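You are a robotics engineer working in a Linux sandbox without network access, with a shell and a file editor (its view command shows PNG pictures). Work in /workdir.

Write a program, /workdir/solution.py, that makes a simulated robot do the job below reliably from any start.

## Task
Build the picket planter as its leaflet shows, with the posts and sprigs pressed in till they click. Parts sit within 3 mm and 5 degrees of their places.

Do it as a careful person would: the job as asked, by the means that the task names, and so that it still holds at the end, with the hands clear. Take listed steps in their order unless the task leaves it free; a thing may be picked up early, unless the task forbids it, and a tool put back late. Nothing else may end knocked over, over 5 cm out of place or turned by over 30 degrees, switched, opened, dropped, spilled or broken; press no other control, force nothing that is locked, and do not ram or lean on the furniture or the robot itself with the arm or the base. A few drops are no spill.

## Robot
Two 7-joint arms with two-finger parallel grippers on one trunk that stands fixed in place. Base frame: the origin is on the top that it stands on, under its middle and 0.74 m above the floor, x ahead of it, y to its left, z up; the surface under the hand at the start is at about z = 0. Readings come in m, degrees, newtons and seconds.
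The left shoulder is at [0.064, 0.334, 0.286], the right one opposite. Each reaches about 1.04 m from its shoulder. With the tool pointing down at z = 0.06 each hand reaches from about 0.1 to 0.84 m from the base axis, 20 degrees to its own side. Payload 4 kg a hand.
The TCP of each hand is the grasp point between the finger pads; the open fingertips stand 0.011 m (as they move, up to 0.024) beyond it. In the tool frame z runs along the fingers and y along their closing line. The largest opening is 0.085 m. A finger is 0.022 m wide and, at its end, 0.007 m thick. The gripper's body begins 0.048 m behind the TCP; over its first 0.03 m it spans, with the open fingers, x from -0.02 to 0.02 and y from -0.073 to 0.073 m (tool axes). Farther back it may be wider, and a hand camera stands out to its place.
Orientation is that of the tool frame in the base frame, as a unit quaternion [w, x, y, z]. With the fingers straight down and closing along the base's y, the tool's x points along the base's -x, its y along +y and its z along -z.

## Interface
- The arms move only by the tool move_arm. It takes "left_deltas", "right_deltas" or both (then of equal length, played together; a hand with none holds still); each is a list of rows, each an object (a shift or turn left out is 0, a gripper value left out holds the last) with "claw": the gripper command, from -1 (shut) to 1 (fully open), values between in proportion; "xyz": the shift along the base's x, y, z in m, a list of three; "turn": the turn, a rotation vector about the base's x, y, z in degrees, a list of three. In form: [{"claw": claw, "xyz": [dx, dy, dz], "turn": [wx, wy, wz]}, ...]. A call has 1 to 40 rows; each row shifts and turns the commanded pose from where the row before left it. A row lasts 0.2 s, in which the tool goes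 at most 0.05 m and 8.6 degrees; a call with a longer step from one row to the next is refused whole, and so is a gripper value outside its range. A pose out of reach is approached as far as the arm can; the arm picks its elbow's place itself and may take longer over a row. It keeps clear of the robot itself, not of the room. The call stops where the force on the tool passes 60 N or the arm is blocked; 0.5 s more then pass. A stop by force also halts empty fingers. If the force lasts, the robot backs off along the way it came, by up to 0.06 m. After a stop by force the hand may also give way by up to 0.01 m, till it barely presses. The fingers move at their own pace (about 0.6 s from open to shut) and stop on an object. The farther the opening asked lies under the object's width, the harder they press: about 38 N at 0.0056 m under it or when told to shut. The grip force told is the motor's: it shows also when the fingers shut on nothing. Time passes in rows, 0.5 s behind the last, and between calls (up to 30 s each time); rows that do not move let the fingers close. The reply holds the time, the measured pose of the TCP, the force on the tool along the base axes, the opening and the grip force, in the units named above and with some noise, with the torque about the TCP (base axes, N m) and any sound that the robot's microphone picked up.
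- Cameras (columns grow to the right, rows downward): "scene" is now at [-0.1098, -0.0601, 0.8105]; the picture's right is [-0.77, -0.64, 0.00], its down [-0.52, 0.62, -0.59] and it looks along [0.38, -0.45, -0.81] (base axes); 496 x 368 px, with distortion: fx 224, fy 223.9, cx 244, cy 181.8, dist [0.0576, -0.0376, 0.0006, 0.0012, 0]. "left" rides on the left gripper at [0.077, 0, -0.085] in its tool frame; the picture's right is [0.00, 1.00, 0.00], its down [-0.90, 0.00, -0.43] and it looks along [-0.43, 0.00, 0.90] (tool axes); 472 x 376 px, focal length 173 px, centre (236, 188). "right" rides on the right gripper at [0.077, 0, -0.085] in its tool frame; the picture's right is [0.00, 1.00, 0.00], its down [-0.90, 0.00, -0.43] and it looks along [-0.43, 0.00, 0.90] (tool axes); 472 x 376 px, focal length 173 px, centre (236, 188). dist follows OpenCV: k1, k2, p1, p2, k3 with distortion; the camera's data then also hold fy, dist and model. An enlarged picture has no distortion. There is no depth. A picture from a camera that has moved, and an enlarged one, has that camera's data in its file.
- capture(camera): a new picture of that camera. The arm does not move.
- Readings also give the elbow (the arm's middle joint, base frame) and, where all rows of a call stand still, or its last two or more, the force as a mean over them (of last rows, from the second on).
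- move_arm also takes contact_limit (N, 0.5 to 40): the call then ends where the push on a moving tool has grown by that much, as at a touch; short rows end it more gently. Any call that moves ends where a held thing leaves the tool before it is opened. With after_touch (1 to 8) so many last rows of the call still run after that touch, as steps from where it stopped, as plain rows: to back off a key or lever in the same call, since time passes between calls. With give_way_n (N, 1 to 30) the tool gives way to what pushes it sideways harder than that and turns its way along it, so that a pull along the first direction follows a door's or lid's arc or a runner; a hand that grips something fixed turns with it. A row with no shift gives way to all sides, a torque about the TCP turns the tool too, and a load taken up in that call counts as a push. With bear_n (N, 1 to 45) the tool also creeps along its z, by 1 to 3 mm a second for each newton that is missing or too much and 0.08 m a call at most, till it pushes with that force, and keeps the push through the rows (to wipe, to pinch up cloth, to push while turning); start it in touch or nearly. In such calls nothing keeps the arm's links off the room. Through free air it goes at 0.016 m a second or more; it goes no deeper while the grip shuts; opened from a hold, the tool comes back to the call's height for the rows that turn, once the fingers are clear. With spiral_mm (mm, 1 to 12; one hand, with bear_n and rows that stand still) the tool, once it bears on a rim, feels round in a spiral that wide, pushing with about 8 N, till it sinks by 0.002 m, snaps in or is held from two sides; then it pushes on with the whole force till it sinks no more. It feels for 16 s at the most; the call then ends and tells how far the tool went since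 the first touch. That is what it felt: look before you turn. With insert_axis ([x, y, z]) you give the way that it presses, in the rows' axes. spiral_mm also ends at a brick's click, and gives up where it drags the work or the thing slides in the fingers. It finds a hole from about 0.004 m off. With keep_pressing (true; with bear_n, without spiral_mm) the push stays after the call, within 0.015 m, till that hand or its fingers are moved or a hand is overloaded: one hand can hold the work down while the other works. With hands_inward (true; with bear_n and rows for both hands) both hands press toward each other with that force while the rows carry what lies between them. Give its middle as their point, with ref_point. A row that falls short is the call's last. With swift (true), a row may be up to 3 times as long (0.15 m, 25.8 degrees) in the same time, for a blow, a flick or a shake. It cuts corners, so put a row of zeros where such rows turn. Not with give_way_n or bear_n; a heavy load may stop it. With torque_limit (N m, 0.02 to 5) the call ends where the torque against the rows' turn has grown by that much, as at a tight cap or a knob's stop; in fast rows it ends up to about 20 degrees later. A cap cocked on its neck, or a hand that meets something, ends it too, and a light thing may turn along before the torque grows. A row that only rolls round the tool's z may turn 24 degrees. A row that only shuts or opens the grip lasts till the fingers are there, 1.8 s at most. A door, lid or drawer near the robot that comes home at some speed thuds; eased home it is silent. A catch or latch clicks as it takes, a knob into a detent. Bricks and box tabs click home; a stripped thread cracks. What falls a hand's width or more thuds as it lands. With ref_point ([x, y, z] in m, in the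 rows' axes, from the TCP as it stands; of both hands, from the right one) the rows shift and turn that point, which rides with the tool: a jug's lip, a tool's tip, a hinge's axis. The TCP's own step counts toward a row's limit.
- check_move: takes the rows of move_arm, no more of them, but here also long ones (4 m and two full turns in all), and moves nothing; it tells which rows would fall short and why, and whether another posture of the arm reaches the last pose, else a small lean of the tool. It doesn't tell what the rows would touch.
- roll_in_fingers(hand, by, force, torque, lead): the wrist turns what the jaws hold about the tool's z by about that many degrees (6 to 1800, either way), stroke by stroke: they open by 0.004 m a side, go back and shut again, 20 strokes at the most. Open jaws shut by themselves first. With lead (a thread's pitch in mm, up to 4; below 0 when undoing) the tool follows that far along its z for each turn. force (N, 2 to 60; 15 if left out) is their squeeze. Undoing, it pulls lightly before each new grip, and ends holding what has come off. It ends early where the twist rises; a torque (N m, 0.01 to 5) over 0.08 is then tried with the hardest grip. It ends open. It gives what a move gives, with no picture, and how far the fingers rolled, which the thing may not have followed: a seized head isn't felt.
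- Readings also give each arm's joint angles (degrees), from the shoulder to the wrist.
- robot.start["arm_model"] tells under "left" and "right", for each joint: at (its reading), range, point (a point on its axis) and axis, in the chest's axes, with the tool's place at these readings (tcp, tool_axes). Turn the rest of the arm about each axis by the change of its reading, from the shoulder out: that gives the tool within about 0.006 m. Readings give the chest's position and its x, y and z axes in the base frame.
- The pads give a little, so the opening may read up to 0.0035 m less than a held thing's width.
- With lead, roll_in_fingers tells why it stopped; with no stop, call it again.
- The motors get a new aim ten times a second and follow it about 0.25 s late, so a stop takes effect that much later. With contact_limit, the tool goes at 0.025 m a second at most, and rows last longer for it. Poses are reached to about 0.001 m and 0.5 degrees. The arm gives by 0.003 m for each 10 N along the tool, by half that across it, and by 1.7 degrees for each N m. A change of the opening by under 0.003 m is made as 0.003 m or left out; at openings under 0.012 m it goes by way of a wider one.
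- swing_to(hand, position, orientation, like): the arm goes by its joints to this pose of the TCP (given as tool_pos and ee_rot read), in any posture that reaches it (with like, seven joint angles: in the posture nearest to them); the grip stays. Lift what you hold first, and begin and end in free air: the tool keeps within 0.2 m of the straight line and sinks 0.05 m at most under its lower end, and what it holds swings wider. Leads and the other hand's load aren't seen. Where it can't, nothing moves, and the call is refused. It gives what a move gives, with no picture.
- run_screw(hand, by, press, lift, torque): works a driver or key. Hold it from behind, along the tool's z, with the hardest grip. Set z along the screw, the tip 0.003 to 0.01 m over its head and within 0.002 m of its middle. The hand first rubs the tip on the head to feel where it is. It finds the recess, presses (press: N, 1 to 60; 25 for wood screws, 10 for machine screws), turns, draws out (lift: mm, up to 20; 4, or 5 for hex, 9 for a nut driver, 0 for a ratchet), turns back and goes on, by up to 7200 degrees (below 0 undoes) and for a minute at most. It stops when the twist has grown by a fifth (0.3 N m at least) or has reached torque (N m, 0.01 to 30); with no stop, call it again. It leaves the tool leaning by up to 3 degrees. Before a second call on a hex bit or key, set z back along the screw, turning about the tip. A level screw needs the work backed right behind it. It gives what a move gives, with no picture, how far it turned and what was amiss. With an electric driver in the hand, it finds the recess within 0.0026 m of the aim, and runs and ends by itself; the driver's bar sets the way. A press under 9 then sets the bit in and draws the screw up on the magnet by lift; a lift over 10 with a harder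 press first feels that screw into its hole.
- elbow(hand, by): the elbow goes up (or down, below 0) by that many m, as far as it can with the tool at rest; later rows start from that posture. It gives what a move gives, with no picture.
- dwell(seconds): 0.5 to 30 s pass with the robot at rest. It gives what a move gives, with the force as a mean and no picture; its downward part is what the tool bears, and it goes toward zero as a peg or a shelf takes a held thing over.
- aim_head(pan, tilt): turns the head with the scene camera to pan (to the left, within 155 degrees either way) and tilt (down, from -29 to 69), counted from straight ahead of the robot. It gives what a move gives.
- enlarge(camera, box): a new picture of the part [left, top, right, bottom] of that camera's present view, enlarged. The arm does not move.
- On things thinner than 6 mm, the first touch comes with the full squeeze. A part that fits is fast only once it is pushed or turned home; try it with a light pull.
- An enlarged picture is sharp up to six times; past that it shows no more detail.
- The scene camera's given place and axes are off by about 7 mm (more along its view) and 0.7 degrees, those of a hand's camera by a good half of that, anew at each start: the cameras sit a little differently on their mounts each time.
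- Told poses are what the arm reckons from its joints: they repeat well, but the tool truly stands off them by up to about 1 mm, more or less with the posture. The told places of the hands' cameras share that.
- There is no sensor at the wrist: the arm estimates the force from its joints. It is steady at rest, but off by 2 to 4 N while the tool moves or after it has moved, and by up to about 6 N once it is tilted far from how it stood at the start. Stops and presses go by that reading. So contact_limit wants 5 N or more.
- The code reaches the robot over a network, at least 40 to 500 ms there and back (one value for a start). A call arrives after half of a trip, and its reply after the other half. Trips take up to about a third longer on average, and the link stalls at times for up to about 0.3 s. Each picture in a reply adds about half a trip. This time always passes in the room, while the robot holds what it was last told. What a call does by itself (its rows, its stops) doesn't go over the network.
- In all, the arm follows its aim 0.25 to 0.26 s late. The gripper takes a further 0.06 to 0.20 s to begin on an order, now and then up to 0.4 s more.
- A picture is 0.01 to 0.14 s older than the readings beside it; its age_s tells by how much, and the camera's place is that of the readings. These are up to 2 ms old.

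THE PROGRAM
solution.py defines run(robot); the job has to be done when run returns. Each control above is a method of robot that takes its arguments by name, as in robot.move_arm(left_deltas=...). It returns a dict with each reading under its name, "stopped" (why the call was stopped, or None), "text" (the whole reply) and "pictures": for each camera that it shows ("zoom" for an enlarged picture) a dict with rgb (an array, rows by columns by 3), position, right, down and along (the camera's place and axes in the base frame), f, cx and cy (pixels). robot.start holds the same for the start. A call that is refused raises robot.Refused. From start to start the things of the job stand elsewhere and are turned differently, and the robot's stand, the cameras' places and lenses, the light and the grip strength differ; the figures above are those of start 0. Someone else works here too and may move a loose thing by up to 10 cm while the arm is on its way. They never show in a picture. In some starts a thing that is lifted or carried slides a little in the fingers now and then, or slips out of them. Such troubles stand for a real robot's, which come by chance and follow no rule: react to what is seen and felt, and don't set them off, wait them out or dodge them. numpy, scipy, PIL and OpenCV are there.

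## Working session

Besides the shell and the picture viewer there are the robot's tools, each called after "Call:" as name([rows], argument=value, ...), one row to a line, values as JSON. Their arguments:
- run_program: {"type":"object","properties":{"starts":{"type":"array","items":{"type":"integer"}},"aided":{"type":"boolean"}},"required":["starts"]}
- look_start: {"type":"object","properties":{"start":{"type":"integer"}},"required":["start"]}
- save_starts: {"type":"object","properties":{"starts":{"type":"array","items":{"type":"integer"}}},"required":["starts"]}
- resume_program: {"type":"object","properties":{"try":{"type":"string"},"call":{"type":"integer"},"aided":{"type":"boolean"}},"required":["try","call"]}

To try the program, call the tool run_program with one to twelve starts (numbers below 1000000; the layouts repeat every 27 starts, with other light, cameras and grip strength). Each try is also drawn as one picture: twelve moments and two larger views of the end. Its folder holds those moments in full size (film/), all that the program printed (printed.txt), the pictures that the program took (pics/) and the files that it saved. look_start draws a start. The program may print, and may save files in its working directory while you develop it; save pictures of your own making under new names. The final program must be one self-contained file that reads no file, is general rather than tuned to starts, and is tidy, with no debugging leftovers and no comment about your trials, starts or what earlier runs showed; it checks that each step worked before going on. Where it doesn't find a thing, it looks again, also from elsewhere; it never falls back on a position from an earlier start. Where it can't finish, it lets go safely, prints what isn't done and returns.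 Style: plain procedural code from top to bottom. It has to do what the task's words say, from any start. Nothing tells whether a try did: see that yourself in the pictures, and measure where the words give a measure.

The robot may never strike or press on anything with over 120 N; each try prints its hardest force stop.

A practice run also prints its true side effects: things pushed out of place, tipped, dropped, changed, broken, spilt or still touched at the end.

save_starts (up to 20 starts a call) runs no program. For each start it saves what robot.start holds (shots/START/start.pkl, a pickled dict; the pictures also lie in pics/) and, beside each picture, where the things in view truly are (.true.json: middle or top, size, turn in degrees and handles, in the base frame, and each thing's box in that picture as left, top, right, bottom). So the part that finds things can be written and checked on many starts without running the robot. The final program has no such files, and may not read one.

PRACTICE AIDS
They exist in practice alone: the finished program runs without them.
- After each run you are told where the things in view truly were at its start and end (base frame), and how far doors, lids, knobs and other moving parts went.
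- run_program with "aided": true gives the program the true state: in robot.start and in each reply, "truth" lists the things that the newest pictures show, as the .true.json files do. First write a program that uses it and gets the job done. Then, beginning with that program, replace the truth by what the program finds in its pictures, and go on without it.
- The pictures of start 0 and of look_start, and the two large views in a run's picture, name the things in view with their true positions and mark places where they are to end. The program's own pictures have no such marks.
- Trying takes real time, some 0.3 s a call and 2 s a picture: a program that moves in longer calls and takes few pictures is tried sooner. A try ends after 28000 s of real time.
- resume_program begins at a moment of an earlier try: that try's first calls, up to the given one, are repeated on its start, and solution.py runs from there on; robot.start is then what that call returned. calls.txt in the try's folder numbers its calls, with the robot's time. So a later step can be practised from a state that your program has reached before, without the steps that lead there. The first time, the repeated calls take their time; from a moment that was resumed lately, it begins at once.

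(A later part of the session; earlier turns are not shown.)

```bash
cd /workdir && cp final_044.py solution.py && cat parts/52_find.py
```

```text
LYING_HEIGHT = 0.085


def work_grid(job, step, height):
    width = 0.82 if job["clutter"] is None else 0.7 + MAPPED_STRIP
    return table_grid(np.arange(-0.1, 0.66, step), job["edge"] + np.arange(-0.02, width, step), height)


def best_frames(views, frames, samples, count):
    scores = np.concatenate([colour_scores(views, chunk, samples)
                             for chunk in np.array_split(frames, len(frames) // 2000 + 1)])
    return frames[np.argsort(-scores)[:count]]


def flat_frames(places, yaws):
    return np.array([pose(place, rot) for rot in spin_matrices(Z, np.radians(yaws)) for place in places])


def find_base(job, views):
    """The base's frame, or None."""
    grid, base = work_grid(job, 0.005, FOAM_TOP), MODELS["base"]
    foam = ndimage.uniform_filter(colour_votes(views, grid, FOAM), 21)
    fits = []
    for place in peaks(grid, foam, 0.4, 0.1, 2):
        frame = best_frames(views, flat_frames([place * [1, 1, 0]], range(0, 90, 5)), base["samples"], 1)[0]
        frame, _ = climb(lambda frames: colour_scores(views, frames, base["samples"]), frame, (20, 20, 0, 0, 0, 12))
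        near = sorted(views, key=lambda view: -colour_scores([view], frame, base["samples"]))[:3]
        fits += [fit_shape(base["shape"], frame @ turned(Z, a), near, (8, 8, 3, 0, 0, 4)) for a in (0, 90)]
    frame, share = max(fits, key=lambda fit: fit[1], default=(None, 0))
    return levelled(frame) if share > 0.25 else None


def levelled(frame, height=0.0):
    return pose([*frame[:2, 3], height], turn(Z, heading(frame[:3, 0])))


def pose_error(frame, other):
    """Shift (m) and turn (rad) from one frame to another, in the first one's axes."""
    between = inverse(frame) @ other
    return np.concatenate([between[:3, 3], Rotation.from_matrix(between[:3, :3]).as_rotvec()])


def calibrate(job, views):
    """Works out from views of the base where it is and how the hands' cameras sit; tells whether the views agree."""
    sightings = []
    for view in views:
        frame, _ = fit_shape(MODELS["base"]["shape"], job["base"], [view], (14, 14, 14, 1, 1, 3))
        frame, share = fit_shape(MODELS["base"]["shape"], frame, [view], (3, 3, 3, 1.5, 1.5, 1), tries=100)
        if share > 0.5:
            sightings.append((view, inverse(view["frame"]) @ frame))

    def unpack(values):
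        mounts = {hand: nudged(np.eye(4), values[3 + 6 * k:9 + 6 * k]) for k, hand in enumerate(HANDS)}
        return nudged(job["base"], np.array([values[0], values[1], 0, 0, 0, values[2]])), mounts

    def misses(values):
        base, mounts = unpack(values)
        noise = in_steps((0.5, 0.5, 0.5, 0.2, 0.2, 0.15))
        errors = [pose_error(base, view["told"] @ mounts[view["camera"]] @ seen) / noise for view, seen in sightings]
        return np.concatenate(errors + [values[3:] / np.tile(in_steps((3, 3, 3, 0.4, 0.4, 0.4)), 2)])

    solution = least_squares(misses, np.zeros(15), x_scale=1e-3)
    cameras = [view["camera"] for view, _ in sightings]
    if np.abs(solution.fun).max() > 6 or min(map(cameras.count, HANDS)) < 2:
        return False
    job["base"], mounts = unpack(solution.x)
    job["mount_error"].update(mounts)
    return True


def find_table(job, views):
    """The table's right and far edges; a wall stands just beyond each."""
    xs, ys = np.arange(0.0, 0.9, 0.002), np.arange(job["edge"] - 0.1, job["edge"] + 0.35, 0.002)
    wood = ndimage.binary_opening(colour_votes(views, table_grid(xs, ys), WOOD) > 0.7, np.ones((5, 5)))
    return ys[wood.sum(0) > 25].min(), xs[wood.sum(1) > 25].max()


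def find_clutter(job, views):
    """Upright rods that take in whatever hides the table in the strip beyond the border, but for thin things.

    They are tall in line with the leaflet, where other leaflets stand."""
    step, stands = 0.003, job["leaflet"][0, 3] - 0.05
    grid = table_grid(np.arange(0.05, job["far"], step), job["border"] + np.arange(0, MAPPED_STRIP + 0.02, step), 0.04)
    hidden = (colour_votes(views, grid, WOOD) < 0.35) & (colour_votes(views, grid, LEAF) < 0.6)
    grid[..., 2] = step * ndimage.distance_transform_edt(hidden)
    return [rod((x, y, 0), (x, y, 0.33 if x > stands else 0.065), radius + 0.003)
            for x, y, radius in peaks(grid, grid[..., 2], 0.015, 0.02, 400)]


def best_fit(views, frames, samples, spread, starts=4):
    """The best of these frames by colour, refined, and its score."""
    return max((climb(lambda tried: colour_scores(views, tried, samples), frame, spread)
                for frame in best_frames(views, frames, samples, starts)),
               key=lambda fit: fit[1])


def find_leaflet(job, views):
    places = table_grid(np.arange(0.45, job["far"], 0.01), job["edge"] + np.arange(0.2, 0.7, 0.02)).reshape(-1, 3)
    frame, score = best_fit(views, flat_frames(places, range(-16, 17, 4)), MODELS["leaflet"]["samples"],
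                            (8, 20, 0, 0, 0, 3), 2)
    return frame if score > 0.6 else None


def find_holder(job, views):
    grid, holder = work_grid(job, 0.002, 0.028), MODELS["holder"]
    wood = ndimage.uniform_filter(colour_votes(views, grid, WOOD), 15)
    holes = peaks(grid, colour_votes(views, grid, HOLLOW) * wood ** 3, 0.25, 0.02, 14)
    if not holes:
        return None
    frames = np.concatenate([flat_frames(holes, range(0, 360, 2)) @ pose(-hole) for hole in holder["samples"][:7, :3]])
    frame, share = max((fit_shape(holder["shape"], frame, views, (4, 4, 0, 0, 0, 2), tries=200)
                        for frame in best_frames(views, frames, holder["samples"], 6)),
                       key=lambda fit: fit[1])
    return frame if share > 0.3 else None


def placed_samples(frame, samples):
    return np.column_stack([carry(frame, samples[:, :3]), samples[:, 3:]])


def find_rack(job, views):
    """The rack's frame, found by the parts that stand in it, or None."""
    parts = [placed_samples(slot, MODELS[kind]["samples"])[::2] * [1, 1, 1, 1, 2] for kind, slot in SLOTS]
    samples = np.vstack([MODELS["rack"]["samples"]] + parts)
    grid = work_grid(job, 0.003, 0.07)
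    white = colour_votes(views, grid, WHITE) ** 2
    slender = (white - ndimage.grey_opening(white, 12)) * (np.linalg.norm(grid - job["base"][:3, 3], axis=-1) > 0.14)
    around = table_grid(np.arange(-0.07, 0.071, 0.01), np.arange(-0.07, 0.071, 0.01)).reshape(-1, 3)
    places = peaks(grid, ndimage.uniform_filter(slender, 55), 0, 0.15, 2)
    frames = np.concatenate([flat_frames(around + place * [1, 1, 0], range(0, 360, 6)) for place in places])
    frame, score = best_fit(views, frames, samples, (10, 10, 0, 0, 0, 6), 8)
    return frame if score > 0.65 else None


def sunk(kind, frames):
    """How far a part would reach below the table top in each of these frames."""
    balls = place_balls(frames, MODELS[kind]["balls"])
    return np.maximum(0, (0.7 * balls[..., 3] - balls[..., 2]).max(-1))


def without(views, kind, frame):
    """The views with this part blanked out."""
    balls = place_balls(frame, MODELS[kind]["balls"] * [1, 1, 1, 1.1])
    for view in views:
        colour_masks(view)
    return [dict(view, free_range=np.where(free_range(view, balls) < 9, 0, view["free_range"])) for view in views]


def lying_score(views, kind, frames, known=()):
    """How well the colours show a sprig in these frames, less for reaching into the table or into known solids."""
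    inside = gaps(place_balls(frames, MODELS[kind]["balls"][::3] * [1, 1, 1, 0.3]), known, 0.0).min(-1)
    return colour_scores(views, frames, MODELS[kind]["samples"]) - 25 * sunk(kind, frames) + 25 * inside


def lying_sprig(views, kind, place, known):
    """The best frame by colour for a sprig that lies with its leaves near this place; high up, it may lean any way."""
    middle, tilts = MODELS[kind]["middle"], (70, 82, 91, 103) if place[2] < LYING_HEIGHT else range(6, 150, 12)
    ways = [turn(Z, a) @ turn(Y, tilt) for tilt in tilts for a in range(0, 360, 7)]
    frames = np.array([pose(place, way) @ pose(shift * Z - middle) for way in ways for shift in (-0.012, 0, 0.012)])
    frame = frames[lying_score(views, kind, frames, known).argmax()]
    for spread in ((12, 12, 10, 10, 10, 0), (4, 4, 4, 3, 3, 0)):
        frame, _ = climb(lambda tried: lying_score(views, kind, tried, known), frame, spread, middle, 120)
    return frame


def standing_score(views, kind, frame):
    """How well the views show a sprig standing there; from above, its stem is hidden."""
    head = SPRIG_LEAVES[kind] + HEAD
    if kind == "blossom":
        crown = samples_of(WHITE, 1, along_z([head + 0.008], 0.0125))
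    else:
        crown = samples_of(FRUIT, 1, along_z([head], 0.009))
    leaves = samples_of(LEAF, 1, along_z(SPRIG_LEAVES[kind] + np.array([0.025, 0.04]), 0.014))
    return min(colour_scores(views, frame, crown), colour_scores(views, frame, leaves) + 0.25)


def leafy_places(job, views, count):
    """Where the views show leaves: up to `count` places on the table, and as many in or over the planter."""
    span, leaflet = np.arange(-0.12, 0.121, 0.006), placed_solids(job["leaflet"], MODELS["leaflet"]["solids"])
    low = [work_grid(job, 0.006, height) for height in np.arange(0.02, LYING_HEIGHT, 0.008)]
    high = [carry(job["base"], table_grid(span, span, height)) for height in np.arange(LYING_HEIGHT, 0.22, 0.008)]
    found = []
    for grid, sag in ((np.stack(low, 2), 1), (np.stack(high, 2), 0)):
        leafy = ndimage.uniform_filter(colour_votes(views, grid, LEAF), (4, 4, 1)) - sag * grid[..., 2]
        places, leafy = grid[leafy > 0.45], leafy[leafy > 0.45]
        outside = gaps(np.column_stack([places, 0 * leafy]), leaflet) > 0
        found += peaks(places[outside], leafy[outside], 0.45, 0.028, count)
    return found


def standing_sprigs(job, views, wanted):
    """The sprigs of the wanted kinds that stand in the holder or in open holes of the base, as (kind, frame)."""
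    found, wanted = [], list(wanted)
    holes = carry(job["holder"], MODELS["holder"]["samples"][:7, :3])
    guesses = [(kind, pose(hole - SPRIG_PEG * Z)) for hole in holes for kind in sorted(set(wanted))]
    guesses += [(kind, job["base"] @ frame) for kind, frame in (PLACES[place] for place in open_places(job))]
    while wanted:
        best = max((guess for guess in guesses if guess[0] in wanted), key=lambda guess: standing_score(views, *guess))
        if standing_score(views, *best) < 0.5:
            break
        found.append(best)
        wanted.remove(best[0])
        views = without(views, *best)
    return found


def lying_sprigs(job, views, wanted):
    """The sprigs of the wanted kinds that lie about, as (kind, frame); the plainest are taken first."""
    found, left_over, known = [], views, obstacles(job)[1:]

    def is_wanted(kind):
        alike = ("blossom",) if kind == "blossom" else ("tall", "short")
        return sum(other in alike for other, _ in found) < sum(other in alike for other in wanted)

    def score(guess):
        return lying_score(left_over, *guess, known) if is_wanted(guess[0]) else 0

    for _ in range(3):
        if len(found) == len(wanted):
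            break
        guesses = [(kind, lying_sprig(left_over, kind, place, known))
                   for place in leafy_places(job, left_over, 2 * (len(wanted) - len(found)))
                   for kind in sorted(set(wanted))]
        for least in (0.8, 0.7, 0.6, 0.5):
            count = len(found)
            while guesses and score(best := max(guesses, key=score)) >= least:
                found.append(best)
                left_over = without(left_over, *best)
            if len(found) > count:
                break
    return sort_by_length(views, found, wanted)


def fit_part(views, kind, frame, spread, basis, tries=500):
    """Like fit_shape; the basis's z runs along the part. A blossom's five lobes are tried all round."""
    if kind != "blossom":
        return fit_shape(MODELS[kind]["shape"], frame, views, (*spread[:5], 0 if kind in SPRIG_LEAVES else spread[5]),
                         basis, tries=tries)
    return max((fit_shape(MODELS[kind]["shape"], frame @ turned(Z, spin), views, (*spread[:5], 13), basis, tries=tries)
                for spin in (0, -24, 24)),
               key=lambda fit: fit[1])


def fit_share(kind, frame, view):
    """The share of a part's edges that one view shows where this frame has them."""
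    return fit_shape(MODELS[kind]["shape"], frame, [view], (1, 1, 1, 0.5, 0.5, 0.5),
                     frame @ pose(MODELS[kind]["middle"]), tries=30)[1]


def fit_sprig(views, kind, frame, spread=(5, 5, 5, 2, 2)):
    return fit_part(views, kind, frame, spread, frame @ pose(MODELS[kind]["middle"]))


def fit_lying(views, kind, frame, reach):
    """Fits a lying sprig, both from its frame and from where the colours put it. One view doesn't tell its height."""
    stereo = len(views) > 1
    level = pose(frame[:3, 3], axes_along(frame[:3, 2], Z))
    by_colour, _ = climb(lambda tried: lying_score(views, kind, tried), level,
                         (reach * stereo, reach, reach, reach, reach * stereo / 2, 0), MODELS[kind]["middle"])
    fit = max((fit_sprig(views, kind, start, (5, 5, 4, 3, 3))
               for start in (frame, following(kind, frame, by_colour) @ frame)), key=lambda fit: fit[1])
    return max(fit, fit_sprig(views, kind, fit[0], (6, 6, 4, 4, 4)), key=lambda fit: fit[1])


def as_other_kind(kind, frame, other):
    return frame @ pose((SPRIG_LEAVES[kind] - SPRIG_LEAVES[other]) * Z)


def sort_by_length(views, sprigs, wanted):
    """Fits the sprigs' outlines, and tells the tall one from the short ones."""
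    fits = []
    for kind, frame in sprigs:
        fits.append({})
        for other in ["blossom"] if kind == "blossom" else sorted(set(wanted) - {"blossom"}):
            fitted, share = fit_lying(views, other, as_other_kind(kind, frame, other), 6)
            fits[-1][other] = fitted, share + lying_score(views, other, fitted)
    leads = [fit["tall"][1] - fit.get("short", (0, 0))[1] if "tall" in fit else -9 for fit in fits]
    all_there = sum("tall" in fit for fit in fits) > wanted.count("short")
    tall = int(np.argmax(leads)) if fits and (max(leads) > 0 or all_there) else None
    kinds = ["tall" if k == tall else "blossom" if "blossom" in fit else "short" for k, fit in enumerate(fits)]
    return [(kind, fit[kind][0]) for kind, fit in zip(kinds, fits)]


def lying_white_part(job, views, kind, known):
    """The frame of a post or panel that lies somewhere apart from the known solids, or None."""
    model = MODELS[kind]

    def score(frames):
        balls = place_balls(frames, model["balls"][::3] * [1, 1, 1, 0.5])
        return colour_scores(views, frames, model["lying"]) + 20 * np.minimum(gaps(balls, known, 0.001).min(-1), 0)

    grid = np.stack([work_grid(job, 0.005, height) for height in (0.007, 0.025, 0.045, 0.065)], 2)
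    white = ndimage.uniform_filter(colour_votes(views, grid, WHITE), (3, 3, 1)) - grid[..., 2]
    places, white = grid[white > 0.55], white[white > 0.55]
    apart = gaps(np.column_stack([places, 0 * white]), known) > 0
    ways = [turn(Z, a) @ turn(X, 90 + tilt) @ turn(Z, roll) for a in range(0, 360, 12) for tilt in (-50, -25, 0, 25)
            for roll in (-30, 0, 30)]
    guesses = []
    for place in peaks(places[apart], white[apart], 0.55, 0.035, 16):
        frames = np.array([pose(place, way) @ pose(shift * Z - model["middle"]) for way in ways
                           for shift in (-0.025, 0, 0.025)])
        guesses.append(climb(score, frames[score(frames).argmax()], (22, 8, 15, 12, 15, 15), model["middle"], 150))
    fits = []
    for frame, _ in sorted(guesses, key=lambda guess: -guess[1])[:3]:
        frame, _ = climb(score, frame, (8, 8, 8, 8, 8, 15), model["middle"])
        spread = (4, 4, 5, 5, 3, 10 if kind == "panel" else 45)
        frame, share = fit_shape(model["shape"], frame, views, spread, frame @ pose(model["middle"]))
        fits.append((share + score(frame), frame))
    worth, frame = max(fits, key=lambda fit: fit[0], default=(0, None))
    return frame if worth > 1.0 else None
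```

```bash
cd /workdir && cat parts/54_survey.py parts/80_main.py; cat t_lean.py; cat fake.py
```

```text
# ---------------------------------------------------------------- taking stock

WORK_AREA = [(0.45, 0.54), (0.47, 0.18), (0.28, 0.12), (0.08, 0.14), (0.1, 0.5), (0.28, 0.4)]
NEXT_DOOR = [(0.45, 0.76), (0.18, 0.76), (0.2, 0.9), (0.43, 0.9)]


def new_job(robot):
    start = robot.start
    job = {"robot": robot,
           "readings": {key: value for key, value in start.items() if key.startswith(HANDS)},
           "arms": {hand: read_arm(start["arm_model"][hand], np.array(start["chest position"])) for hand in HANDS},
           "mount_error": {camera: np.eye(4) for camera in (*HANDS, "scene")},
           "rng": np.random.default_rng(0),
           "edge": None, "far": 0.685,       # the table's right edge (y) and, till it is seen, a limit ahead (x)
           "base": None, "rack": None, "holder": None, "leaflet": None,
           "border": None,                   # the y beyond which other people's things stand
           "clutter": None,                  # solids round those things, once they have been mapped
           "loose": [],                      # parts that stand or lie about: kind and frame
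           "held": dict.fromkeys(HANDS),     # for each hand None, or kind, grasp and the part's frame in the tool's
           "built": [],                      # indices into PLACES
           "failed": [],                     # tool poses at which a pick did not work
           "troubles": 0,                    # failed steps since the last part went in
           "clicked": False}
    job["aim"] = {hand: tool_pose(job, hand) for hand in HANDS}
    return job


def rough_edge(job):
    """The table's right edge as the head's camera sees it, with some margin."""
    edge = table_edge(make_view(job, "scene", job["robot"].start["pictures"]["scene"]))
    for pan in (-60, -35, -85):
        if edge is None:
            command(job, "aim_head", pan=pan, tilt=50)
            edge = table_edge(make_view(job, "scene", command(job, "capture", camera="scene")["pictures"]["scene"]))
    if edge is None:
        raise Trouble("the table was not found")
    return edge + 0.02


def overview(job, spots, slant=0):
    """Pictures of these spots (x, and y from the table's edge) from above, by a hand's camera."""
    views = []
    for x, y in spots:
        centre = (x, job["edge"] + y - 0.02, 0.02)
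        camera, hand = "left" if centre[1] > 0.2 else "right", holding_hand(job)
        park(job, OTHER[camera])
        swing(job, camera, outlooks(job, camera, patch(centre, 0.17), 0.42, slant=slant))
        view = [close_up(job, camera, patch(centre, 0.23))]
        views += without(view, job["held"][hand]["kind"], held_frame(job, hand)) if hand else view
    return views


def base_views(job, hand, points, slant):
    """Pictures by one hand's camera, from three sides, of these points (in the base's frame)."""
    park(job, OTHER[hand])
    views = []
    for _ in range(3):
        views.append(look_at(job, hand, carry(job["base"], points), 0.33, unlike=views, slant=slant))
    return views


def find_kit(job, views):
    """Finds the base, the rack and what stands round them; tells whether all were found."""
    job["base"] = find_base(job, views)
    if job["base"] is None:
        return False
    if not calibrate(job, [view for hand in HANDS[::-1] for view in base_views(job, hand, patch(0.04 * Z, 0.105), 15)]):
        return False
    for view in views:
        view["frame"] = view["told"] @ job["mount_error"][view["camera"]]
    job["edge"], job["far"] = find_table(job, views)
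    leaflet, holder, rack = find_leaflet(job, views), find_holder(job, views), find_rack(job, views)
    if leaflet is None or holder is None or rack is None:
        return False
    job.update(leaflet=leaflet, holder=holder, rack=rack, border=rack[1, 3] + 0.105)
    job["loose"] = [{"kind": kind, "frame": rack @ slot, "slot": slot} for kind, slot in SLOTS]
    return True


def first_survey(job, slant):
    """Finds the table and the whole kit, in pictures taken at this slant."""
    job["edge"] = rough_edge(job)
    views = overview(job, WORK_AREA, slant)
    if not find_kit(job, views):
        raise Trouble("the kit was not found")
    find_loose_parts(job, views)


def missing_kinds(job):
    """The kinds of the parts that are neither built in, nor held, nor at a known place."""
    kinds = [kind for place, (kind, _) in enumerate(PLACES) if place not in job["built"]]
    for part in job["loose"] + [held for held in job["held"].values() if held]:
        kinds.remove(part["kind"])
    return kinds


def find_again(job, views, name, parts):
    """The frame of a thing with these parts in it, where it was or else near there; None if it isn't seen."""
    shape, before = joined_shape(name, parts), job[name]
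    near = sorted(views, key=lambda view: -lookup(view, patch(before[:3, 3], 0.14))[2].sum())[:4]
    samples = np.vstack([MODELS[name]["samples"]]
                        + [placed_samples(frame, MODELS[kind]["samples"]) * [1, 1, 1, 1, 0.4] for kind, frame in parts])
    steps = table_grid(np.arange(-0.13, 0.131, 0.01), np.arange(-0.13, 0.131, 0.01)).reshape(-1, 3)
    guess, _ = best_fit(views, before @ flat_frames(steps, range(-42, 43, 6)), samples[::2], (8, 8, 0, 0, 0, 5), 3)
    stayed, moved = (fit_shape(shape, start, near, (9, 9, 1, 0, 0, 5)) for start in (before, guess))
    frame, share = moved if moved[1] > stayed[1] + 0.05 else stayed
    return levelled(frame) if share > 0.25 else None


def filled_slots(job, views):
    """The parts that stand in the rack."""
    parts = []
    for kind, slot in SLOTS:
        frame = job["rack"] @ slot
        if colour_scores(views, frame, MODELS[kind]["samples"]) > 0.6:
            parts.append({"kind": kind, "frame": frame, "slot": slot})
    return parts


def unsettled_parts(job, views):
    """The posts or panels that stand in the planter without being known to be home."""
    parts, hiders = [], placed_pieces(job["base"], planter_shape(job)["pieces"])
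    for kind, frame in (PLACES[place] for place in open_places(job)):
        if kind not in SPRIG_LEAVES and colour_scores(views, job["base"] @ frame, MODELS[kind]["samples"]) > 0.85:
            frame, share = fit_shape(MODELS[kind]["shape"], job["base"] @ frame, views, (2, 2, 12, 2, 4, 2),
                                     hiders=hiders, tries=500)
            parts += [{"kind": kind, "frame": frame}] * int(share > 0.4)
    return parts


def find_loose_parts(job, views):
    for name, parts in (("holder", []),
                        ("rack", [(part["kind"], part["slot"]) for part in job["loose"] if "slot" in part])):
        frame = find_again(job, views, name, parts)
        job[name] = job[name] if frame is None else frame
    job["loose"] = []
    for part in filled_slots(job, views) + unsettled_parts(job, views):
        job["loose"] += [part] * (part["kind"] in missing_kinds(job))
    for part in built_parts(job) + job["loose"]:
        views = without(views, part["kind"], part["frame"])
    for finder in (standing_sprigs, lying_sprigs):
        for kind, frame in finder(job, views, [kind for kind in missing_kinds(job) if kind in SPRIG_LEAVES]):
            job["loose"].append({"kind": kind, "frame": frame})
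            views = without(views, kind, frame)
    for kind in [kind for kind in missing_kinds(job)[::-1] if kind not in SPRIG_LEAVES]:
        frame = lying_white_part(job, views, kind, obstacles(job))
        if frame is not None:
            job["loose"].append({"kind": kind, "frame": frame})
            views = without(views, kind, frame)


def take_stock(job, views):
    """Finds everything anew; tells whether nothing is missing."""
    base = find_again(job, views, "base", [PLACES[place] for place in job["built"]])
    job["base"] = job["base"] if base is None else base
    find_loose_parts(job, views)
    return base is not None and not missing_kinds(job)


def has_strayed(job, part):
    return "slot" not in part and extent(part["kind"], part["frame"])[:, 1].max() > job["border"] - 0.02


def survey_again(job):
    """Looks over the table again; if something is still missing, from other sides too, and then beyond the border."""
    views = overview(job, WORK_AREA)
    if any(part["kind"] == "panel" for part in built_parts(job)):
        views += base_views(job, "left" if job["held"]["right"] else "right", patch(0.13 * Z, 0.12, 0.11), 35)
    if not take_stock(job, views):
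        views += overview(job, WORK_AREA, 30)
        take_stock(job, views)
    if not holding_hand(job) and (missing_kinds(job) or any(has_strayed(job, part) for part in job["loose"])):
        beyond = overview(job, NEXT_DOOR) + overview(job, NEXT_DOOR, 30)
        job["clutter"] = find_clutter(job, beyond)
        take_stock(job, views + beyond)


# ---------------------------------------------------------------- the job

def open_places(job):
    """The places still to be filled in the leaflet's present step."""
    left = [place for place in range(len(PLACES)) if place not in job["built"]]
    return [place for place in left if PLACES[place][0] == PLACES[left[0]][0]]


def next_step(job):
    """Does one thing: picks a part up, passes it to the other hand, sets it in, or lays it down.

    Each trouble puts another place first, and counts against the present hold."""
    hand, places = holding_hand(job), np.roll(open_places(job), -job["troubles"]).tolist()
    if hand is None:
        pick_up(job, choose_pick(job, places[0]))
        return
    held = job["held"][hand]
    for place in places if held["kind"] == PLACES[places[0]][0] and held["troubles"] < TRIES_PER_HOLD else []:
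        ends = [end for end in place_options(job, place) if end["hand"] != hand or end["grasp"] is not held["grasp"]]
        direct = held["grasp"]["final"] and place_option(job, hand, place, held["grasp"], obstacles(job), held["grip"])
        if direct:
            ends.append(dict(direct, cost=direct["cost"] + 0.7 * held["troubles"]))
        route = best_route(held["kind"], [{"hand": hand, "grasp": held["grasp"], "cost": 0}], ends)
        if route:
            passes = route[2]
            if passes:
                pass_over(job, hand, passes[0]["grasp"])
            else:
                set_in(job, hand, place)
            return
    lay_down(job, hand)


def draw_back(job, hand):
    """Gets a hand from among the things into free air: straight up if it holds a part, else along its fingers."""
    tool = job["aim"][hand] = tool_pose(job, hand)
    balls = place_balls(tool, carried_balls(job, hand))
    if job["held"][hand]:
        if gaps(balls, obstacles(job)).min() < 0.04:
            glide(job, hand, shifted(tool, 0.1 * Z), 0.005, contact_limit=15)
    elif gaps(balls, obstacles(job) + other_arm(job, hand)).min() < 0.005:
        glide(job, hand, backed(tool, 0.06), 0.005, contact_limit=15)


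def free_hands(job):
    """Sees whether a held part is still there, and gets both hands into free air, an empty one first."""
    for hand in HANDS:
        if job["held"][hand] and has_lost(job, hand):
            job["held"][hand] = None
    for hand in sorted(HANDS, key=lambda hand: hand == holding_hand(job)):
        draw_back(job, hand)


def recover(job):
    """After trouble: frees the hands and looks where everything is now."""
    free_hands(job)
    survey_again(job)


def attempt(job, step, *arguments):
    """Runs a step and tells whether it worked. If not, prints why and counts that, also against the present hold."""
    try:
        step(job, *arguments)
    except (Trouble, ValueError, job["robot"].Refused) as trouble:
        print(f"Trouble: {trouble}.")
        for counter in filter(None, (job, *job["held"].values())):
            counter["troubles"] += 1
        return False
    return True


def build(job):
    """Goes on step by step till the planter is built, or till too much has failed since the last part went in."""
    steps, went_well = 0, True
    while open_places(job) and job["troubles"] < 10 and steps < 40:
        count = len(job["built"])
        went_well = (went_well or attempt(job, recover)) and attempt(job, next_step)
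        steps += 1
        if len(job["built"]) > count:
            job["troubles"] = steps = 0


def leave_off(job):
    """Lays down what a hand still holds, and takes both hands well away."""
    for _ in range(3):
        attempt(job, free_hands)
        if holding_hand(job):
            attempt(job, lay_down, holding_hand(job))
        if not holding_hand(job) and all([attempt(job, park, hand) for hand in HANDS]):
            return


def run(robot):
    job = new_job(robot)
    if any(attempt(job, first_survey, slant) for slant in (0, 0, 20, 30, 10)):
        build(job)
    if job["edge"] is not None:
        leave_off(job)
    left = [kind for place, (kind, _) in enumerate(PLACES) if place not in job["built"]]
    print("Not done, still to be set in: " + ", ".join(left) if left else "The planter is built.")
from ovl import *
from fake import load
import lib,glob,time,sys
run=sys.argv[1]; p=np.array(eval(sys.argv[2]))
fs=sorted(glob.glob(run+'/v*.pkl'),key=lambda f:int(f.split('/v')[-1][:-4]))
for a,b in eval(sys.argv[3]):
    job=load(sorted(glob.glob(run+'/job_*.pkl'),key=lambda f:int(f.split('_')[-1][:-4]))[1]); job['loose']=[]; job['held']=dict.fromkeys(HANDS); job['clutter']=None
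    views=[L(f) for f in fs[a:b]]
    for part in built_parts(job): views=without(views,part['kind'],part['frame'])
    known=obstacles(job)[1:]; t=time.time()
    for place in leafy_places(job,views,4):
        F=lying_sprig(views,'short',place,known); print(a,b,'place',place,'score %.2f'%lying_score(views,'short',F,known),'centre err',((carry(F,.0795*Z)-p)*1000).round(0),'tilt %.0f'%angle_between(F[:3,2],Z))
    for k,F in lying_sprigs(job,views,['short']): print('   ->',((carry(F,.0795*Z)-p)*1000).round(0),'tilt %.0f'%angle_between(F[:3,2],Z),time.time()-t)
from lib import *
import lib,pickle
class Fake:
    class Refused(Exception): pass
    def __init__(s,job,refuse=(),n=0,say=True): s.job=job; s.n=n; s.refuse=refuse; s.say=say
    def out(s,hand,q):
        T=forward(s.job['arms'][hand],q[None])[0][0]; x,y,z,w=Rotation.from_matrix(T[:3,:3]).as_quat()
        return {hand+'_tool_pos':T[:3,3],hand+'_ee_rot':[w,x,y,z],hand+'_joint angles':q,'stopped':None}
    def swing_to(s,hand,position,orientation,like):
        s.n+=1; job=s.job; q=np.array(like); arm=job['arms'][hand]; line=np.linspace(joint_angles(job,hand),q,20)
        if s.say: print(s.n,hand,q.round(0),'elbow',forward(arm,q[None])[1][0,3].round(3),'min gap %.3f'%arm_gaps(arm,line,carried_balls(job,hand),obstacles(job)+other_arm(job,hand)).min(), 'REFUSED'*(s.n in s.refuse))
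        if s.n in s.refuse: raise s.Refused()
        return s.out(hand,q)
    def enlarge(s,**k): raise SystemExit
def load(path,**k):
    job=pickle.load(open(path,'rb')); job.setdefault('troubles',0); job.setdefault('clutter'); job['robot']=Fake(job,n=int(path.split('_')[-1][:-4]),**k)
    for h in job['held'].values():
        if h: h.setdefault('troubles', 0)
        if h: h['grasp'] = min(GRASPS[h['kind']], key=lambda g: np.abs(g['tool'] - h['grasp']['tool']).sum() + abs(g['open'] - h['grasp']['open']))
    return job
```

```bash
cd /workdir && cat parts/00_head.py parts/70_hold.py parts/72_take.py parts/74_set.py
```

```text
"""Builds the picket planter in its leaflet's order: posts, fence panels, then the tall, blossom and short sprigs.

The hands' cameras find the base, the rack and the loose parts by their colours and edges. Each part is looked at
closely, picked up, passed from hand to hand if it needs another grip, seen again over its place, lowered in and
pressed till it clicks. A step that fails raises Trouble; the table is then looked over again and the work goes on.

All that is known is kept in one dict, `job`. The file goes from geometry, moving and seeing to the steps and run().
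"""
import itertools

import cv2
import numpy as np
from scipy import ndimage
from scipy.optimize import least_squares
from scipy.spatial import ConvexHull
from scipy.spatial.distance import cdist
from scipy.spatial.transform import Rotation

HANDS = ("left", "right")
OTHER = {"left": "right", "right": "left"}
X, Y, Z = np.eye(3)
DOWN = np.diag([-1.0, 1.0, -1.0])


class Trouble(Exception):
    """A step did not work; the message says what was seen or felt."""


# ---------------------------------------------------------------- poses (4 x 4 matrices)

def unit(v):
    v = np.asarray(v, float)
    return v / np.maximum(np.linalg.norm(v, axis=-1, keepdims=True), 1e-12)


def pose(place=(0, 0, 0), rot=np.eye(3)):
    out = np.eye(4)
    out[:3, :3], out[:3, 3] = rot, place
    return out


def turn(axis, degrees):
    return Rotation.from_rotvec(np.multiply(axis, degrees), degrees=True).as_matrix()


def turned(axis, degrees):
    return pose(rot=turn(axis, degrees))


def inverse(frame):
    return np.linalg.inv(frame)


def carry(frame, points):
    return np.asarray(points, float) @ frame[:3, :3].T + frame[:3, 3]


def shifted(frame, by):
    return pose(frame[:3, 3] + by, frame[:3, :3])


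def nudged(frame, step):
    """The frame, shifted (m) and turned (rad) about its own axes."""
    return frame @ pose(step[:3], Rotation.from_rotvec(step[3:]).as_matrix())


def rotation_between(rot_from, rot_to):
    return Rotation.from_matrix(rot_to @ rot_from.T).as_rotvec(degrees=True)


def turn_angles(frame, others):
    """By how many degrees each of the other frames is turned from this one."""
    return np.degrees(Rotation.from_matrix(others[:, :3, :3] @ frame[:3, :3].T).magnitude())


def axes_along(z, x_hint):
    z = unit(z)
    if np.linalg.norm(np.cross(z, x_hint)) < 1e-3:
        x_hint = np.roll(x_hint, 1)
    y = unit(np.cross(z, x_hint))
    return np.column_stack([np.cross(y, z), y, z])


def heading(vector):
    return np.degrees(np.arctan2(vector[1], vector[0]))


def angle_between(a, b):
    return np.degrees(np.arccos(np.clip(unit(a) @ unit(b), -1, 1)))


# ---------------------------------------------------------------- looking at what a hand holds

TRIES_PER_HOLD = 4


def holding_hand(job):
    return next((hand for hand in HANDS if job["held"][hand]), None)


def held_frame(job, hand):
    return tool_pose(job, hand) @ job["held"][hand]["grip"]


def extent(kind, frame):
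    return carry(frame, MODELS[kind]["balls"][:, :3])


def following(kind, before, after):
    """The move that takes a part from one frame to another by the least turn that its symmetry allows."""
    if kind in SPRIG_LEAVES:
        return pose(after[:3, 3], axes_along(after[:3, 2], before[:3, 0])) @ inverse(before)
    return max(after @ turns_of(kind) @ inverse(before), key=np.trace)


def pinch_frame(job, hand):
    return tool_pose(job, hand) @ pose((fingertip(job["held"][hand]["grasp"]["width"]) - 0.01) * Z)


def fit_held(job, hand, views, slack):
    """Fits the held part to the views; gives its frame and the share of edges that fit, 0 if the colours disagree.

    Mostly a part can slide, and turn about the closing line. A sprig is a little squashed."""
    kind, fingers, frame = job["held"][hand]["kind"], pinch_frame(job, hand), held_frame(job, hand)
    pinch = carry(inverse(frame), fingers[:3, 3])
    basis = pose(carry(frame, pinch * [kind == "panel", 0, 1]),
                 axes_along(frame[:3, 2], np.cross(fingers[:3, 1], frame[:3, 2])))
    across = basis[:3, 1] @ frame[:3, :3]
    squash = (kind in SPRIG_LEAVES) * SPRIG_GIVE / (opening(job, hand) + SPRIG_GIVE)
    frame, share = fit_part(views, kind, frame @ pose(rot=np.eye(3) - squash * np.outer(across, across)),
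                            slack * np.array([4, 3, 4, 3, 5, 3]), basis, int(600 * slack ** 2))
    frame = pose(frame[:3, 3], axes_along(frame[:3, 2], frame[:3, 0]))
    return frame, share * (colour_scores(views, frame, MODELS[kind]["samples"]) > 0.3)


def has_lost(job, hand):
    return opening(job, hand) < 0.002


def check_hold(job, hand):
    if has_lost(job, hand):
        raise Trouble(f"the {job['held'][hand]['kind']} has slipped out")


def measure_grip(job, hand, views, wary=False):
    """Works out from the views how the part sits in the fingers now; tells whether they show it well enough for that.

    Among other parts, whose edges can mislead, it is `wary`: it takes only small and clear corrections."""
    check_hold(job, hand)
    frame, share = fit_held(job, hand, views, 1)
    if share < 0.6 and not wary:
        far_frame, far_share = fit_held(job, hand, views, 3.5)
        if far_share > share + 0.1:
            frame, share = far_frame, far_share
    if share < (0.4 if wary else GOOD_FIT):
        return False
    job["held"][hand]["grip"] = inverse(tool_pose(job, hand)) @ frame
    return True


def seek_in_fingers(job, hand):
    """Finds roughly, by its colours, a part that has swung round in the fingers; such a hold is given up."""
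    held, fingers, before = job["held"][hand], pinch_frame(job, hand), held_frame(job, hand)
    views = [close_up(job, camera, patch(fingers[:3, 3], 0.16, 0.16)) for camera in HANDS]
    for part in built_parts(job) + job["loose"]:
        views = without(views, part["kind"], part["frame"])
    samples, frame = MODELS[held["kind"]].get("lying", MODELS[held["kind"]]["samples"]), before
    for spread in ((12, 1, 12, 25, 150, 25), (4, 0, 4, 8, 8, 8)):
        frame = best_frames(views, varied(fingers, frame, job["rng"].uniform(-1, 1, (30000, 6)) * in_steps(spread)),
                            samples, 1)[0]
    if colour_scores(views, frame, samples) > colour_scores(views, before, samples) + 0.25:
        held.update(grip=inverse(tool_pose(job, hand)) @ frame, troubles=TRIES_PER_HOLD)


def watch(job, hand, points, avoid, screens):
    """Brings the other hand's camera to where it sees these points from the side that this hand's can't judge."""
    side = unit(tool_pose(job, hand)[:3, 1] * [1, 1, 0])
    toward = [0.7 * Z + side, 0.7 * Z - side]
    swing(job, OTHER[hand], outlooks(job, OTHER[hand], points, 0.27, toward=toward, avoid=avoid, screens=screens))


# ---------------------------------------------------------------- picking up, passing over and laying down

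def refit(job, part, views, reach=10):
    """Fits a loose part to new views near where it was; gives the share of its edges that fit."""
    kind, frame = part["kind"], part["frame"]
    for view in views:
        view["hiders"] = placed_pieces(job["base"], planter_shape(job)["pieces"])
    if kind not in SPRIG_LEAVES:
        tip = 1.5 if "slot" in part else 4
        frame, share = fit_shape(MODELS[kind]["shape"], frame, views, (reach, reach, tip, tip, tip, reach * 0.6),
                                 pose(carry(frame, MODELS[kind]["middle"])))
    elif is_upright(part):
        frame, share = fit_sprig(views, kind, frame, (6, 6, 4, 3, 3))
    else:
        frame, share = fit_lying(views, kind, frame, reach)
    if share > GOOD_FIT:
        part["frame"] = frame
    return share


def study(job, hand, part):
    """Looks closely at a part that lies, a little from its side; by this hand's camera if it can. Gives the view."""
    kind, middle = part["kind"], carry(part["frame"], MODELS[part["kind"]]["middle"])
    points, side = extent(kind, part["frame"]), axes_along(Z, part["frame"][:3, 2])[:, 1]
    side = side * np.sign(side @ ((0.3, job["edge"] + 0.6, 0) - middle))
    for camera in (hand, OTHER[hand]):
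        park(job, OTHER[camera])
        choices = outlooks(job, camera, points, 0.22, toward=[Z + 0.55 * side], screens=obstacles(job, part)[1:])
        if choices:
            break
    swing(job, camera, choices)
    view = close_up(job, camera, points, 0.04)
    if refit(job, part, [view], 14) < GOOD_FIT:
        raise Trouble(f"the {kind} is not where it was")
    return view


def reach_in(job, hand, tool):
    """Brings the open fingers round a part, gently."""
    travel(job, hand, backed(tool, 0.035))
    glide(job, hand, tool, 0.003, contact_limit=7)
    if np.linalg.norm(tool_pose(job, hand)[:3, 3] - tool[:3, 3]) > 0.004:
        glide(job, hand, backed(tool, 0.07))
        raise Trouble("the fingers met something on their way to the part")


def take_hold(job, hand, kind, frame, grasp):
    set_fingers(job, hand, 0)
    if not 0.5 * grasp["width"] < opening(job, hand) < grasp["width"] + 0.005:
        set_fingers(job, hand, grasp["open"])
        glide(job, hand, backed(job["aim"][hand], 0.07))
        raise Trouble(f"the fingers did not shut on the {kind}")
    grip = inverse(tool_pose(job, hand)) @ frame
    job["held"][hand] = {"kind": kind, "grasp": grasp, "grip": shifted(grip, -carry(grip, grasp["pinch"]) * Y),
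                         "troubles": 0}


def let_go(job, hand, back=0.07):
    """Opens the fingers a little and draws them back along their length."""
    held, job["held"][hand] = job["held"][hand], None
    set_fingers(job, hand, held["grasp"]["open"] - 0.003)
    glide(job, hand, backed(job["aim"][hand], back), 0.015)


def line_up(job, option, views):
    """Brings the open hand before the part and looks at it again; gives the tool pose at which to grasp it."""
    hand, part = option["hand"], option["part"]
    park(job, OTHER[hand])
    set_fingers(job, hand, option["grasp"]["open"])
    go_to(job, hand, option["way"], obstacles(job, part, option["give"]) + other_arm(job, hand))
    views.append(close_up(job, hand, extent(part["kind"], part["frame"]), 0.035))
    share = refit(job, part, views, 8 if len(views) > 1 else 10)
    if share < GOOD_FIT or fit_share(part["kind"], part["frame"], views[-1]) < 0.75 * GOOD_FIT:
        raise Trouble(f"the {part['kind']} is not where it was")
    return following(part["kind"], option["frame"], part["frame"]) @ option["tool"]


def pick_up(job, option):
    part = option["part"]
    views = [] if is_upright(part) else [study(job, option["hand"], part)]
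    for _ in range(3):
        if views:
            option = best_pick(job, part, option["ends"], (option["give"], option["give"] + 0.003)) or option
        hand, grasp = option["hand"], option["grasp"]
        job["failed"].append(option["tool"])
        tool = line_up(job, option, views)
        job["failed"].pop()
        solids = obstacles(job, part, option["give"] + 0.002)
        if gaps(place_balls(tool, hand_balls(grasp["open"])), solids).min() > -0.0015:
            break
    job["failed"].append(tool)
    reach_in(job, hand, tool)
    take_hold(job, hand, part["kind"], part["frame"], grasp)
    job["loose"] = [other for other in job["loose"] if other is not part]
    travel(job, hand, shifted(tool, 0.02 * Z), 0.005)
    travel(job, hand, shifted(tool, lift_for(part) * Z))
    check_hold(job, hand)
    job["failed"].pop()


def pass_over(job, giver, grasp):
    """The other hand takes the held part over, with this grasp."""
    taker, kind = OTHER[giver], job["held"][giver]["kind"]
    joints, planned, tool = plan_pass(job, giver, grasp)
    park(job, taker)
    swing(job, giver, [joints])
    before = held_frame(job, giver)
    tool = following(kind, planned, before) @ tool
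    set_fingers(job, taker, grasp["open"])
    go_to(job, taker, [backed(tool, 0.08), tool])
    if not measure_grip(job, giver, [close_up(job, hand, extent(kind, before), 0.03) for hand in HANDS]):
        seek_in_fingers(job, giver)
        raise Trouble(f"the {kind} is not as it was in the fingers")
    frame = held_frame(job, giver)
    reach_in(job, taker, following(kind, before, frame) @ tool)
    take_hold(job, taker, kind, frame, grasp)
    let_go(job, giver)
    check_hold(job, taker)


def lay_down(job, hand):
    """Lays the held part on a free spot of the table."""
    kind, option = job["held"][hand]["kind"], rest_option(job, hand)
    if option is None:
        raise Trouble(f"there is no free spot for the {kind}")
    park(job, OTHER[hand])
    go_to(job, hand, option["way"])
    if not glide(job, hand, shifted(option["tool"], 0.02 * Z), 0.005, contact_limit=7)["stopped"]:
        glide(job, hand, shifted(option["tool"], -0.003 * Z), 0.002, contact_limit=6)
    job["loose"].append({"kind": kind, "frame": held_frame(job, hand)})
    let_go(job, hand)


# ---------------------------------------------------------------- setting parts in

ENTRY = {"post": POST_PEG, "panel": 0.084, **dict.fromkeys(SPRIG_LEAVES, SPRIG_PEG)}


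def aim_points(job, hand, place):
    hole = carry(job["base"], PLACES[place][1][:3, 3] * [0.6, 0.6, 0] + 0.04 * Z)
    return np.vstack([extent(PLACES[place][0], held_frame(job, hand)), patch(hole, 0.07)])


def align(job, views, planter, place, hiders):
    """Corrects each view's camera by how it sees the planter round this place."""
    base = job["base"]
    for view in views:
        seen, _ = fit_shape(planter, base, [view], (2.5, 2.5, 2.5, 0.15, 0.15, 0.3),
                            base @ pose(PLACES[place][1][:3, 3] + 0.04 * Z), hiders, 150)
        view.update(frame=base @ inverse(seen) @ view["frame"], hiders=placed_pieces(base, planter["pieces"]))


def sight_part(job, hand, place, wary=False):
    """Sees the held part together with the planter, with both hands' cameras; tells whether the part was made out."""
    views = [close_up(job, camera, aim_points(job, hand, place)) for camera in (hand, OTHER[hand])]
    planter = planter_shape(job)
    hiders = placed_pieces(held_frame(job, hand), MODELS[PLACES[place][0]]["shape"]["pieces"])
    base, share = fit_shape(planter, job["base"], views, (5, 5, 1, 0.2, 0.2, 2), hiders=hiders, tries=500)
    if share < GOOD_FIT:
        raise Trouble("the planter is not where it was")
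    job["base"] = levelled(base)
    align(job, views, planter, place, hiders)
    return measure_grip(job, hand, views, wary)


def home_pose(job, hand, place):
    """The tool pose at which the held part is home."""
    kind, frame = PLACES[place]
    return following(kind, held_frame(job, hand), job["base"] @ frame) @ tool_pose(job, hand)


def press(job, hand):
    """Pushes straight down, ever harder, till the part clicks or slides in the fingers, or the push is at its limit."""
    along = tool_pose(job, hand)[:3, 2]
    idle, height = force(job, hand)[2], tool_pose(job, hand)[2, 3]
    for _ in range(14):
        if job["clicked"] or force(job, hand)[2] - idle > 44 or tool_pose(job, hand)[2, 3] < height - 0.006:
            break
        if glide(job, hand, shifted(job["aim"][hand], -0.0008 * (Z + along * along[2])), 0.001)["stopped"]:
            break
    glide(job, hand, tool_pose(job, hand))


def hover(job, hand, place):
    """Brings the held part over its place, with the other hand looking on."""
    held = job["held"][hand]
    kind, screens = held["kind"], [solid for part in built_parts(job) for solid in part_solids(part)]
    for _ in range(3):
        option = place_option(job, hand, place, held["grasp"], obstacles(job), held["grip"])
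        if option is None:
            break
        park(job, OTHER[hand])
        go_to(job, hand, option["way"])
        lowered = settle(job["arms"][hand], [joint_angles(job, hand)], option["tool"])[0][0]
        at_entry = extent(kind, shifted(option["tool"], (ENTRY[kind] + 0.009) * Z) @ held["grip"])
        watch(job, hand, np.vstack([extent(kind, held_frame(job, hand)), at_entry, at_entry]),
              arm_solids(job["arms"][hand], lowered, carried_balls(job, hand)), screens)
        if not sight_part(job, hand, place):
            seek_in_fingers(job, hand)
            raise Trouble(f"the {kind} is not as it was in the fingers")
        if np.all(np.abs(pose_error(home_pose(job, hand, place), option["tool"])) < in_steps((9, 9, 9, 5, 5, 5))):
            return
    raise Trouble(f"the {kind} can't be set in as it is held")


def feel_for_hole(job, hand):
    """Lets a post that bears on the rim of its hole feel its way in."""
    command(job, "move_arm", **{hand + "_deltas": [{"xyz": [0, 0, 0]}] * 2}, bear_n=14, spiral_mm=3,
            insert_axis=[0, 0, -1])
    job["aim"][hand] = tool_pose(job, hand)


def lower_in(job, hand, place):
    """Lowers the part into its place; where it lands on a rim, lifts it, looks again and tries a little aside."""
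    kind, home = PLACES[place][0], home_pose(job, hand, place)
    entry = ENTRY[kind] * Z
    travel(job, hand, shifted(home, max(hover_shift(job, place)[2], ENTRY[kind] + 0.015) * Z), 0.015)
    for misses in range(3 if kind in SPRIG_LEAVES else 6):
        travel(job, hand, shifted(home, entry + 0.009 * Z), 0.005, contact_limit=8)
        sight_part(job, hand, place, wary=True)
        home = home_pose(job, hand, place)
        aside = 0.0013 * (misses > 1) * turn(Z, 90 * misses) @ X
        for height in (0.0055, 0.002):
            creep(job, hand, shifted(home, aside + entry + height * Z))
        if kind == "panel":
            glide(job, hand, shifted(home, aside + 0.008 * Z), 0.003, contact_limit=9)
        if kind != "panel" or tool_pose(job, hand)[2, 3] < home[2, 3] + 0.01:
            glide(job, hand, shifted(home, aside - 0.004 * Z), 0.0015, contact_limit=8)
        if kind == "post" and not job["clicked"] and tool_pose(job, hand)[2, 3] > home[2, 3] + 0.005:
            feel_for_hole(job, hand)
        if job["clicked"] or tool_pose(job, hand)[2, 3] < home[2, 3] + 0.005:
            return
        rise = home[2, 3] + ENTRY[kind] + 0.013 - job["aim"][hand][2, 3]
        glide(job, hand, shifted(job["aim"][hand], rise * Z), 0.01)
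    raise Trouble(f"the {kind} did not go in")


def press_from_above(job, place):
    """Presses a part home with the tips of the shut fingers."""
    option = press_option(job, place)
    if option is None:
        return
    hand = option["hand"]
    park(job, OTHER[hand])
    set_fingers(job, hand, 0)
    go_to(job, hand, option["way"])
    glide(job, hand, option["way"][-1], 0.002, contact_limit=7)
    if PLACES[place][0] != "panel":
        press(job, hand)
    glide(job, hand, option["way"][0], 0.015)


def is_seated(job, place, proud=0.002):
    """Whether the hands' cameras see the part at its place, or no higher above it than `proud`."""
    kind, frame = PLACES[place]
    home, shape = job["base"] @ frame, MODELS[kind]["shape"]
    views = [close_up(job, camera, extent(kind, home), 0.03) for camera in HANDS]
    align(job, views, planter_shape(but_for(job, place)), place, placed_pieces(home, shape["pieces"]))
    seen, share = fit_part(views, kind, home, (2, 2, 8, 1.5, 4, 1.5), home)
    amiss = np.abs(extent(kind, seen) - extent(kind, home))
    return share > GOOD_FIT and amiss[:, 2].mean() < proud and amiss.max() < proud + 0.004


def set_in(job, hand, place):
    """Puts the held part in. A post or sprig is home once it has clicked, a panel once it is seen to be down."""
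    kind = PLACES[place][0]
    hover(job, hand, place)
    job["clicked"] = False
    lower_in(job, hand, place)
    if kind != "panel":
        press(job, hand)
        if not job["clicked"] and not is_seated(job, place, 0.007):
            glide(job, hand, shifted(job["aim"][hand], 0.06 * Z), 0.01)
            raise Trouble(f"the {kind} is not in its hole")
    job["built"].append(place)
    let_go(job, hand, 0.06)
    for _ in range(2):
        if is_seated(job, place) if kind == "panel" else job["clicked"]:
            return
        press_from_above(job, place)
    if not job["clicked"] and not is_seated(job, place):
        job["built"].remove(place)
        raise Trouble(f"the {kind} is not home")
```

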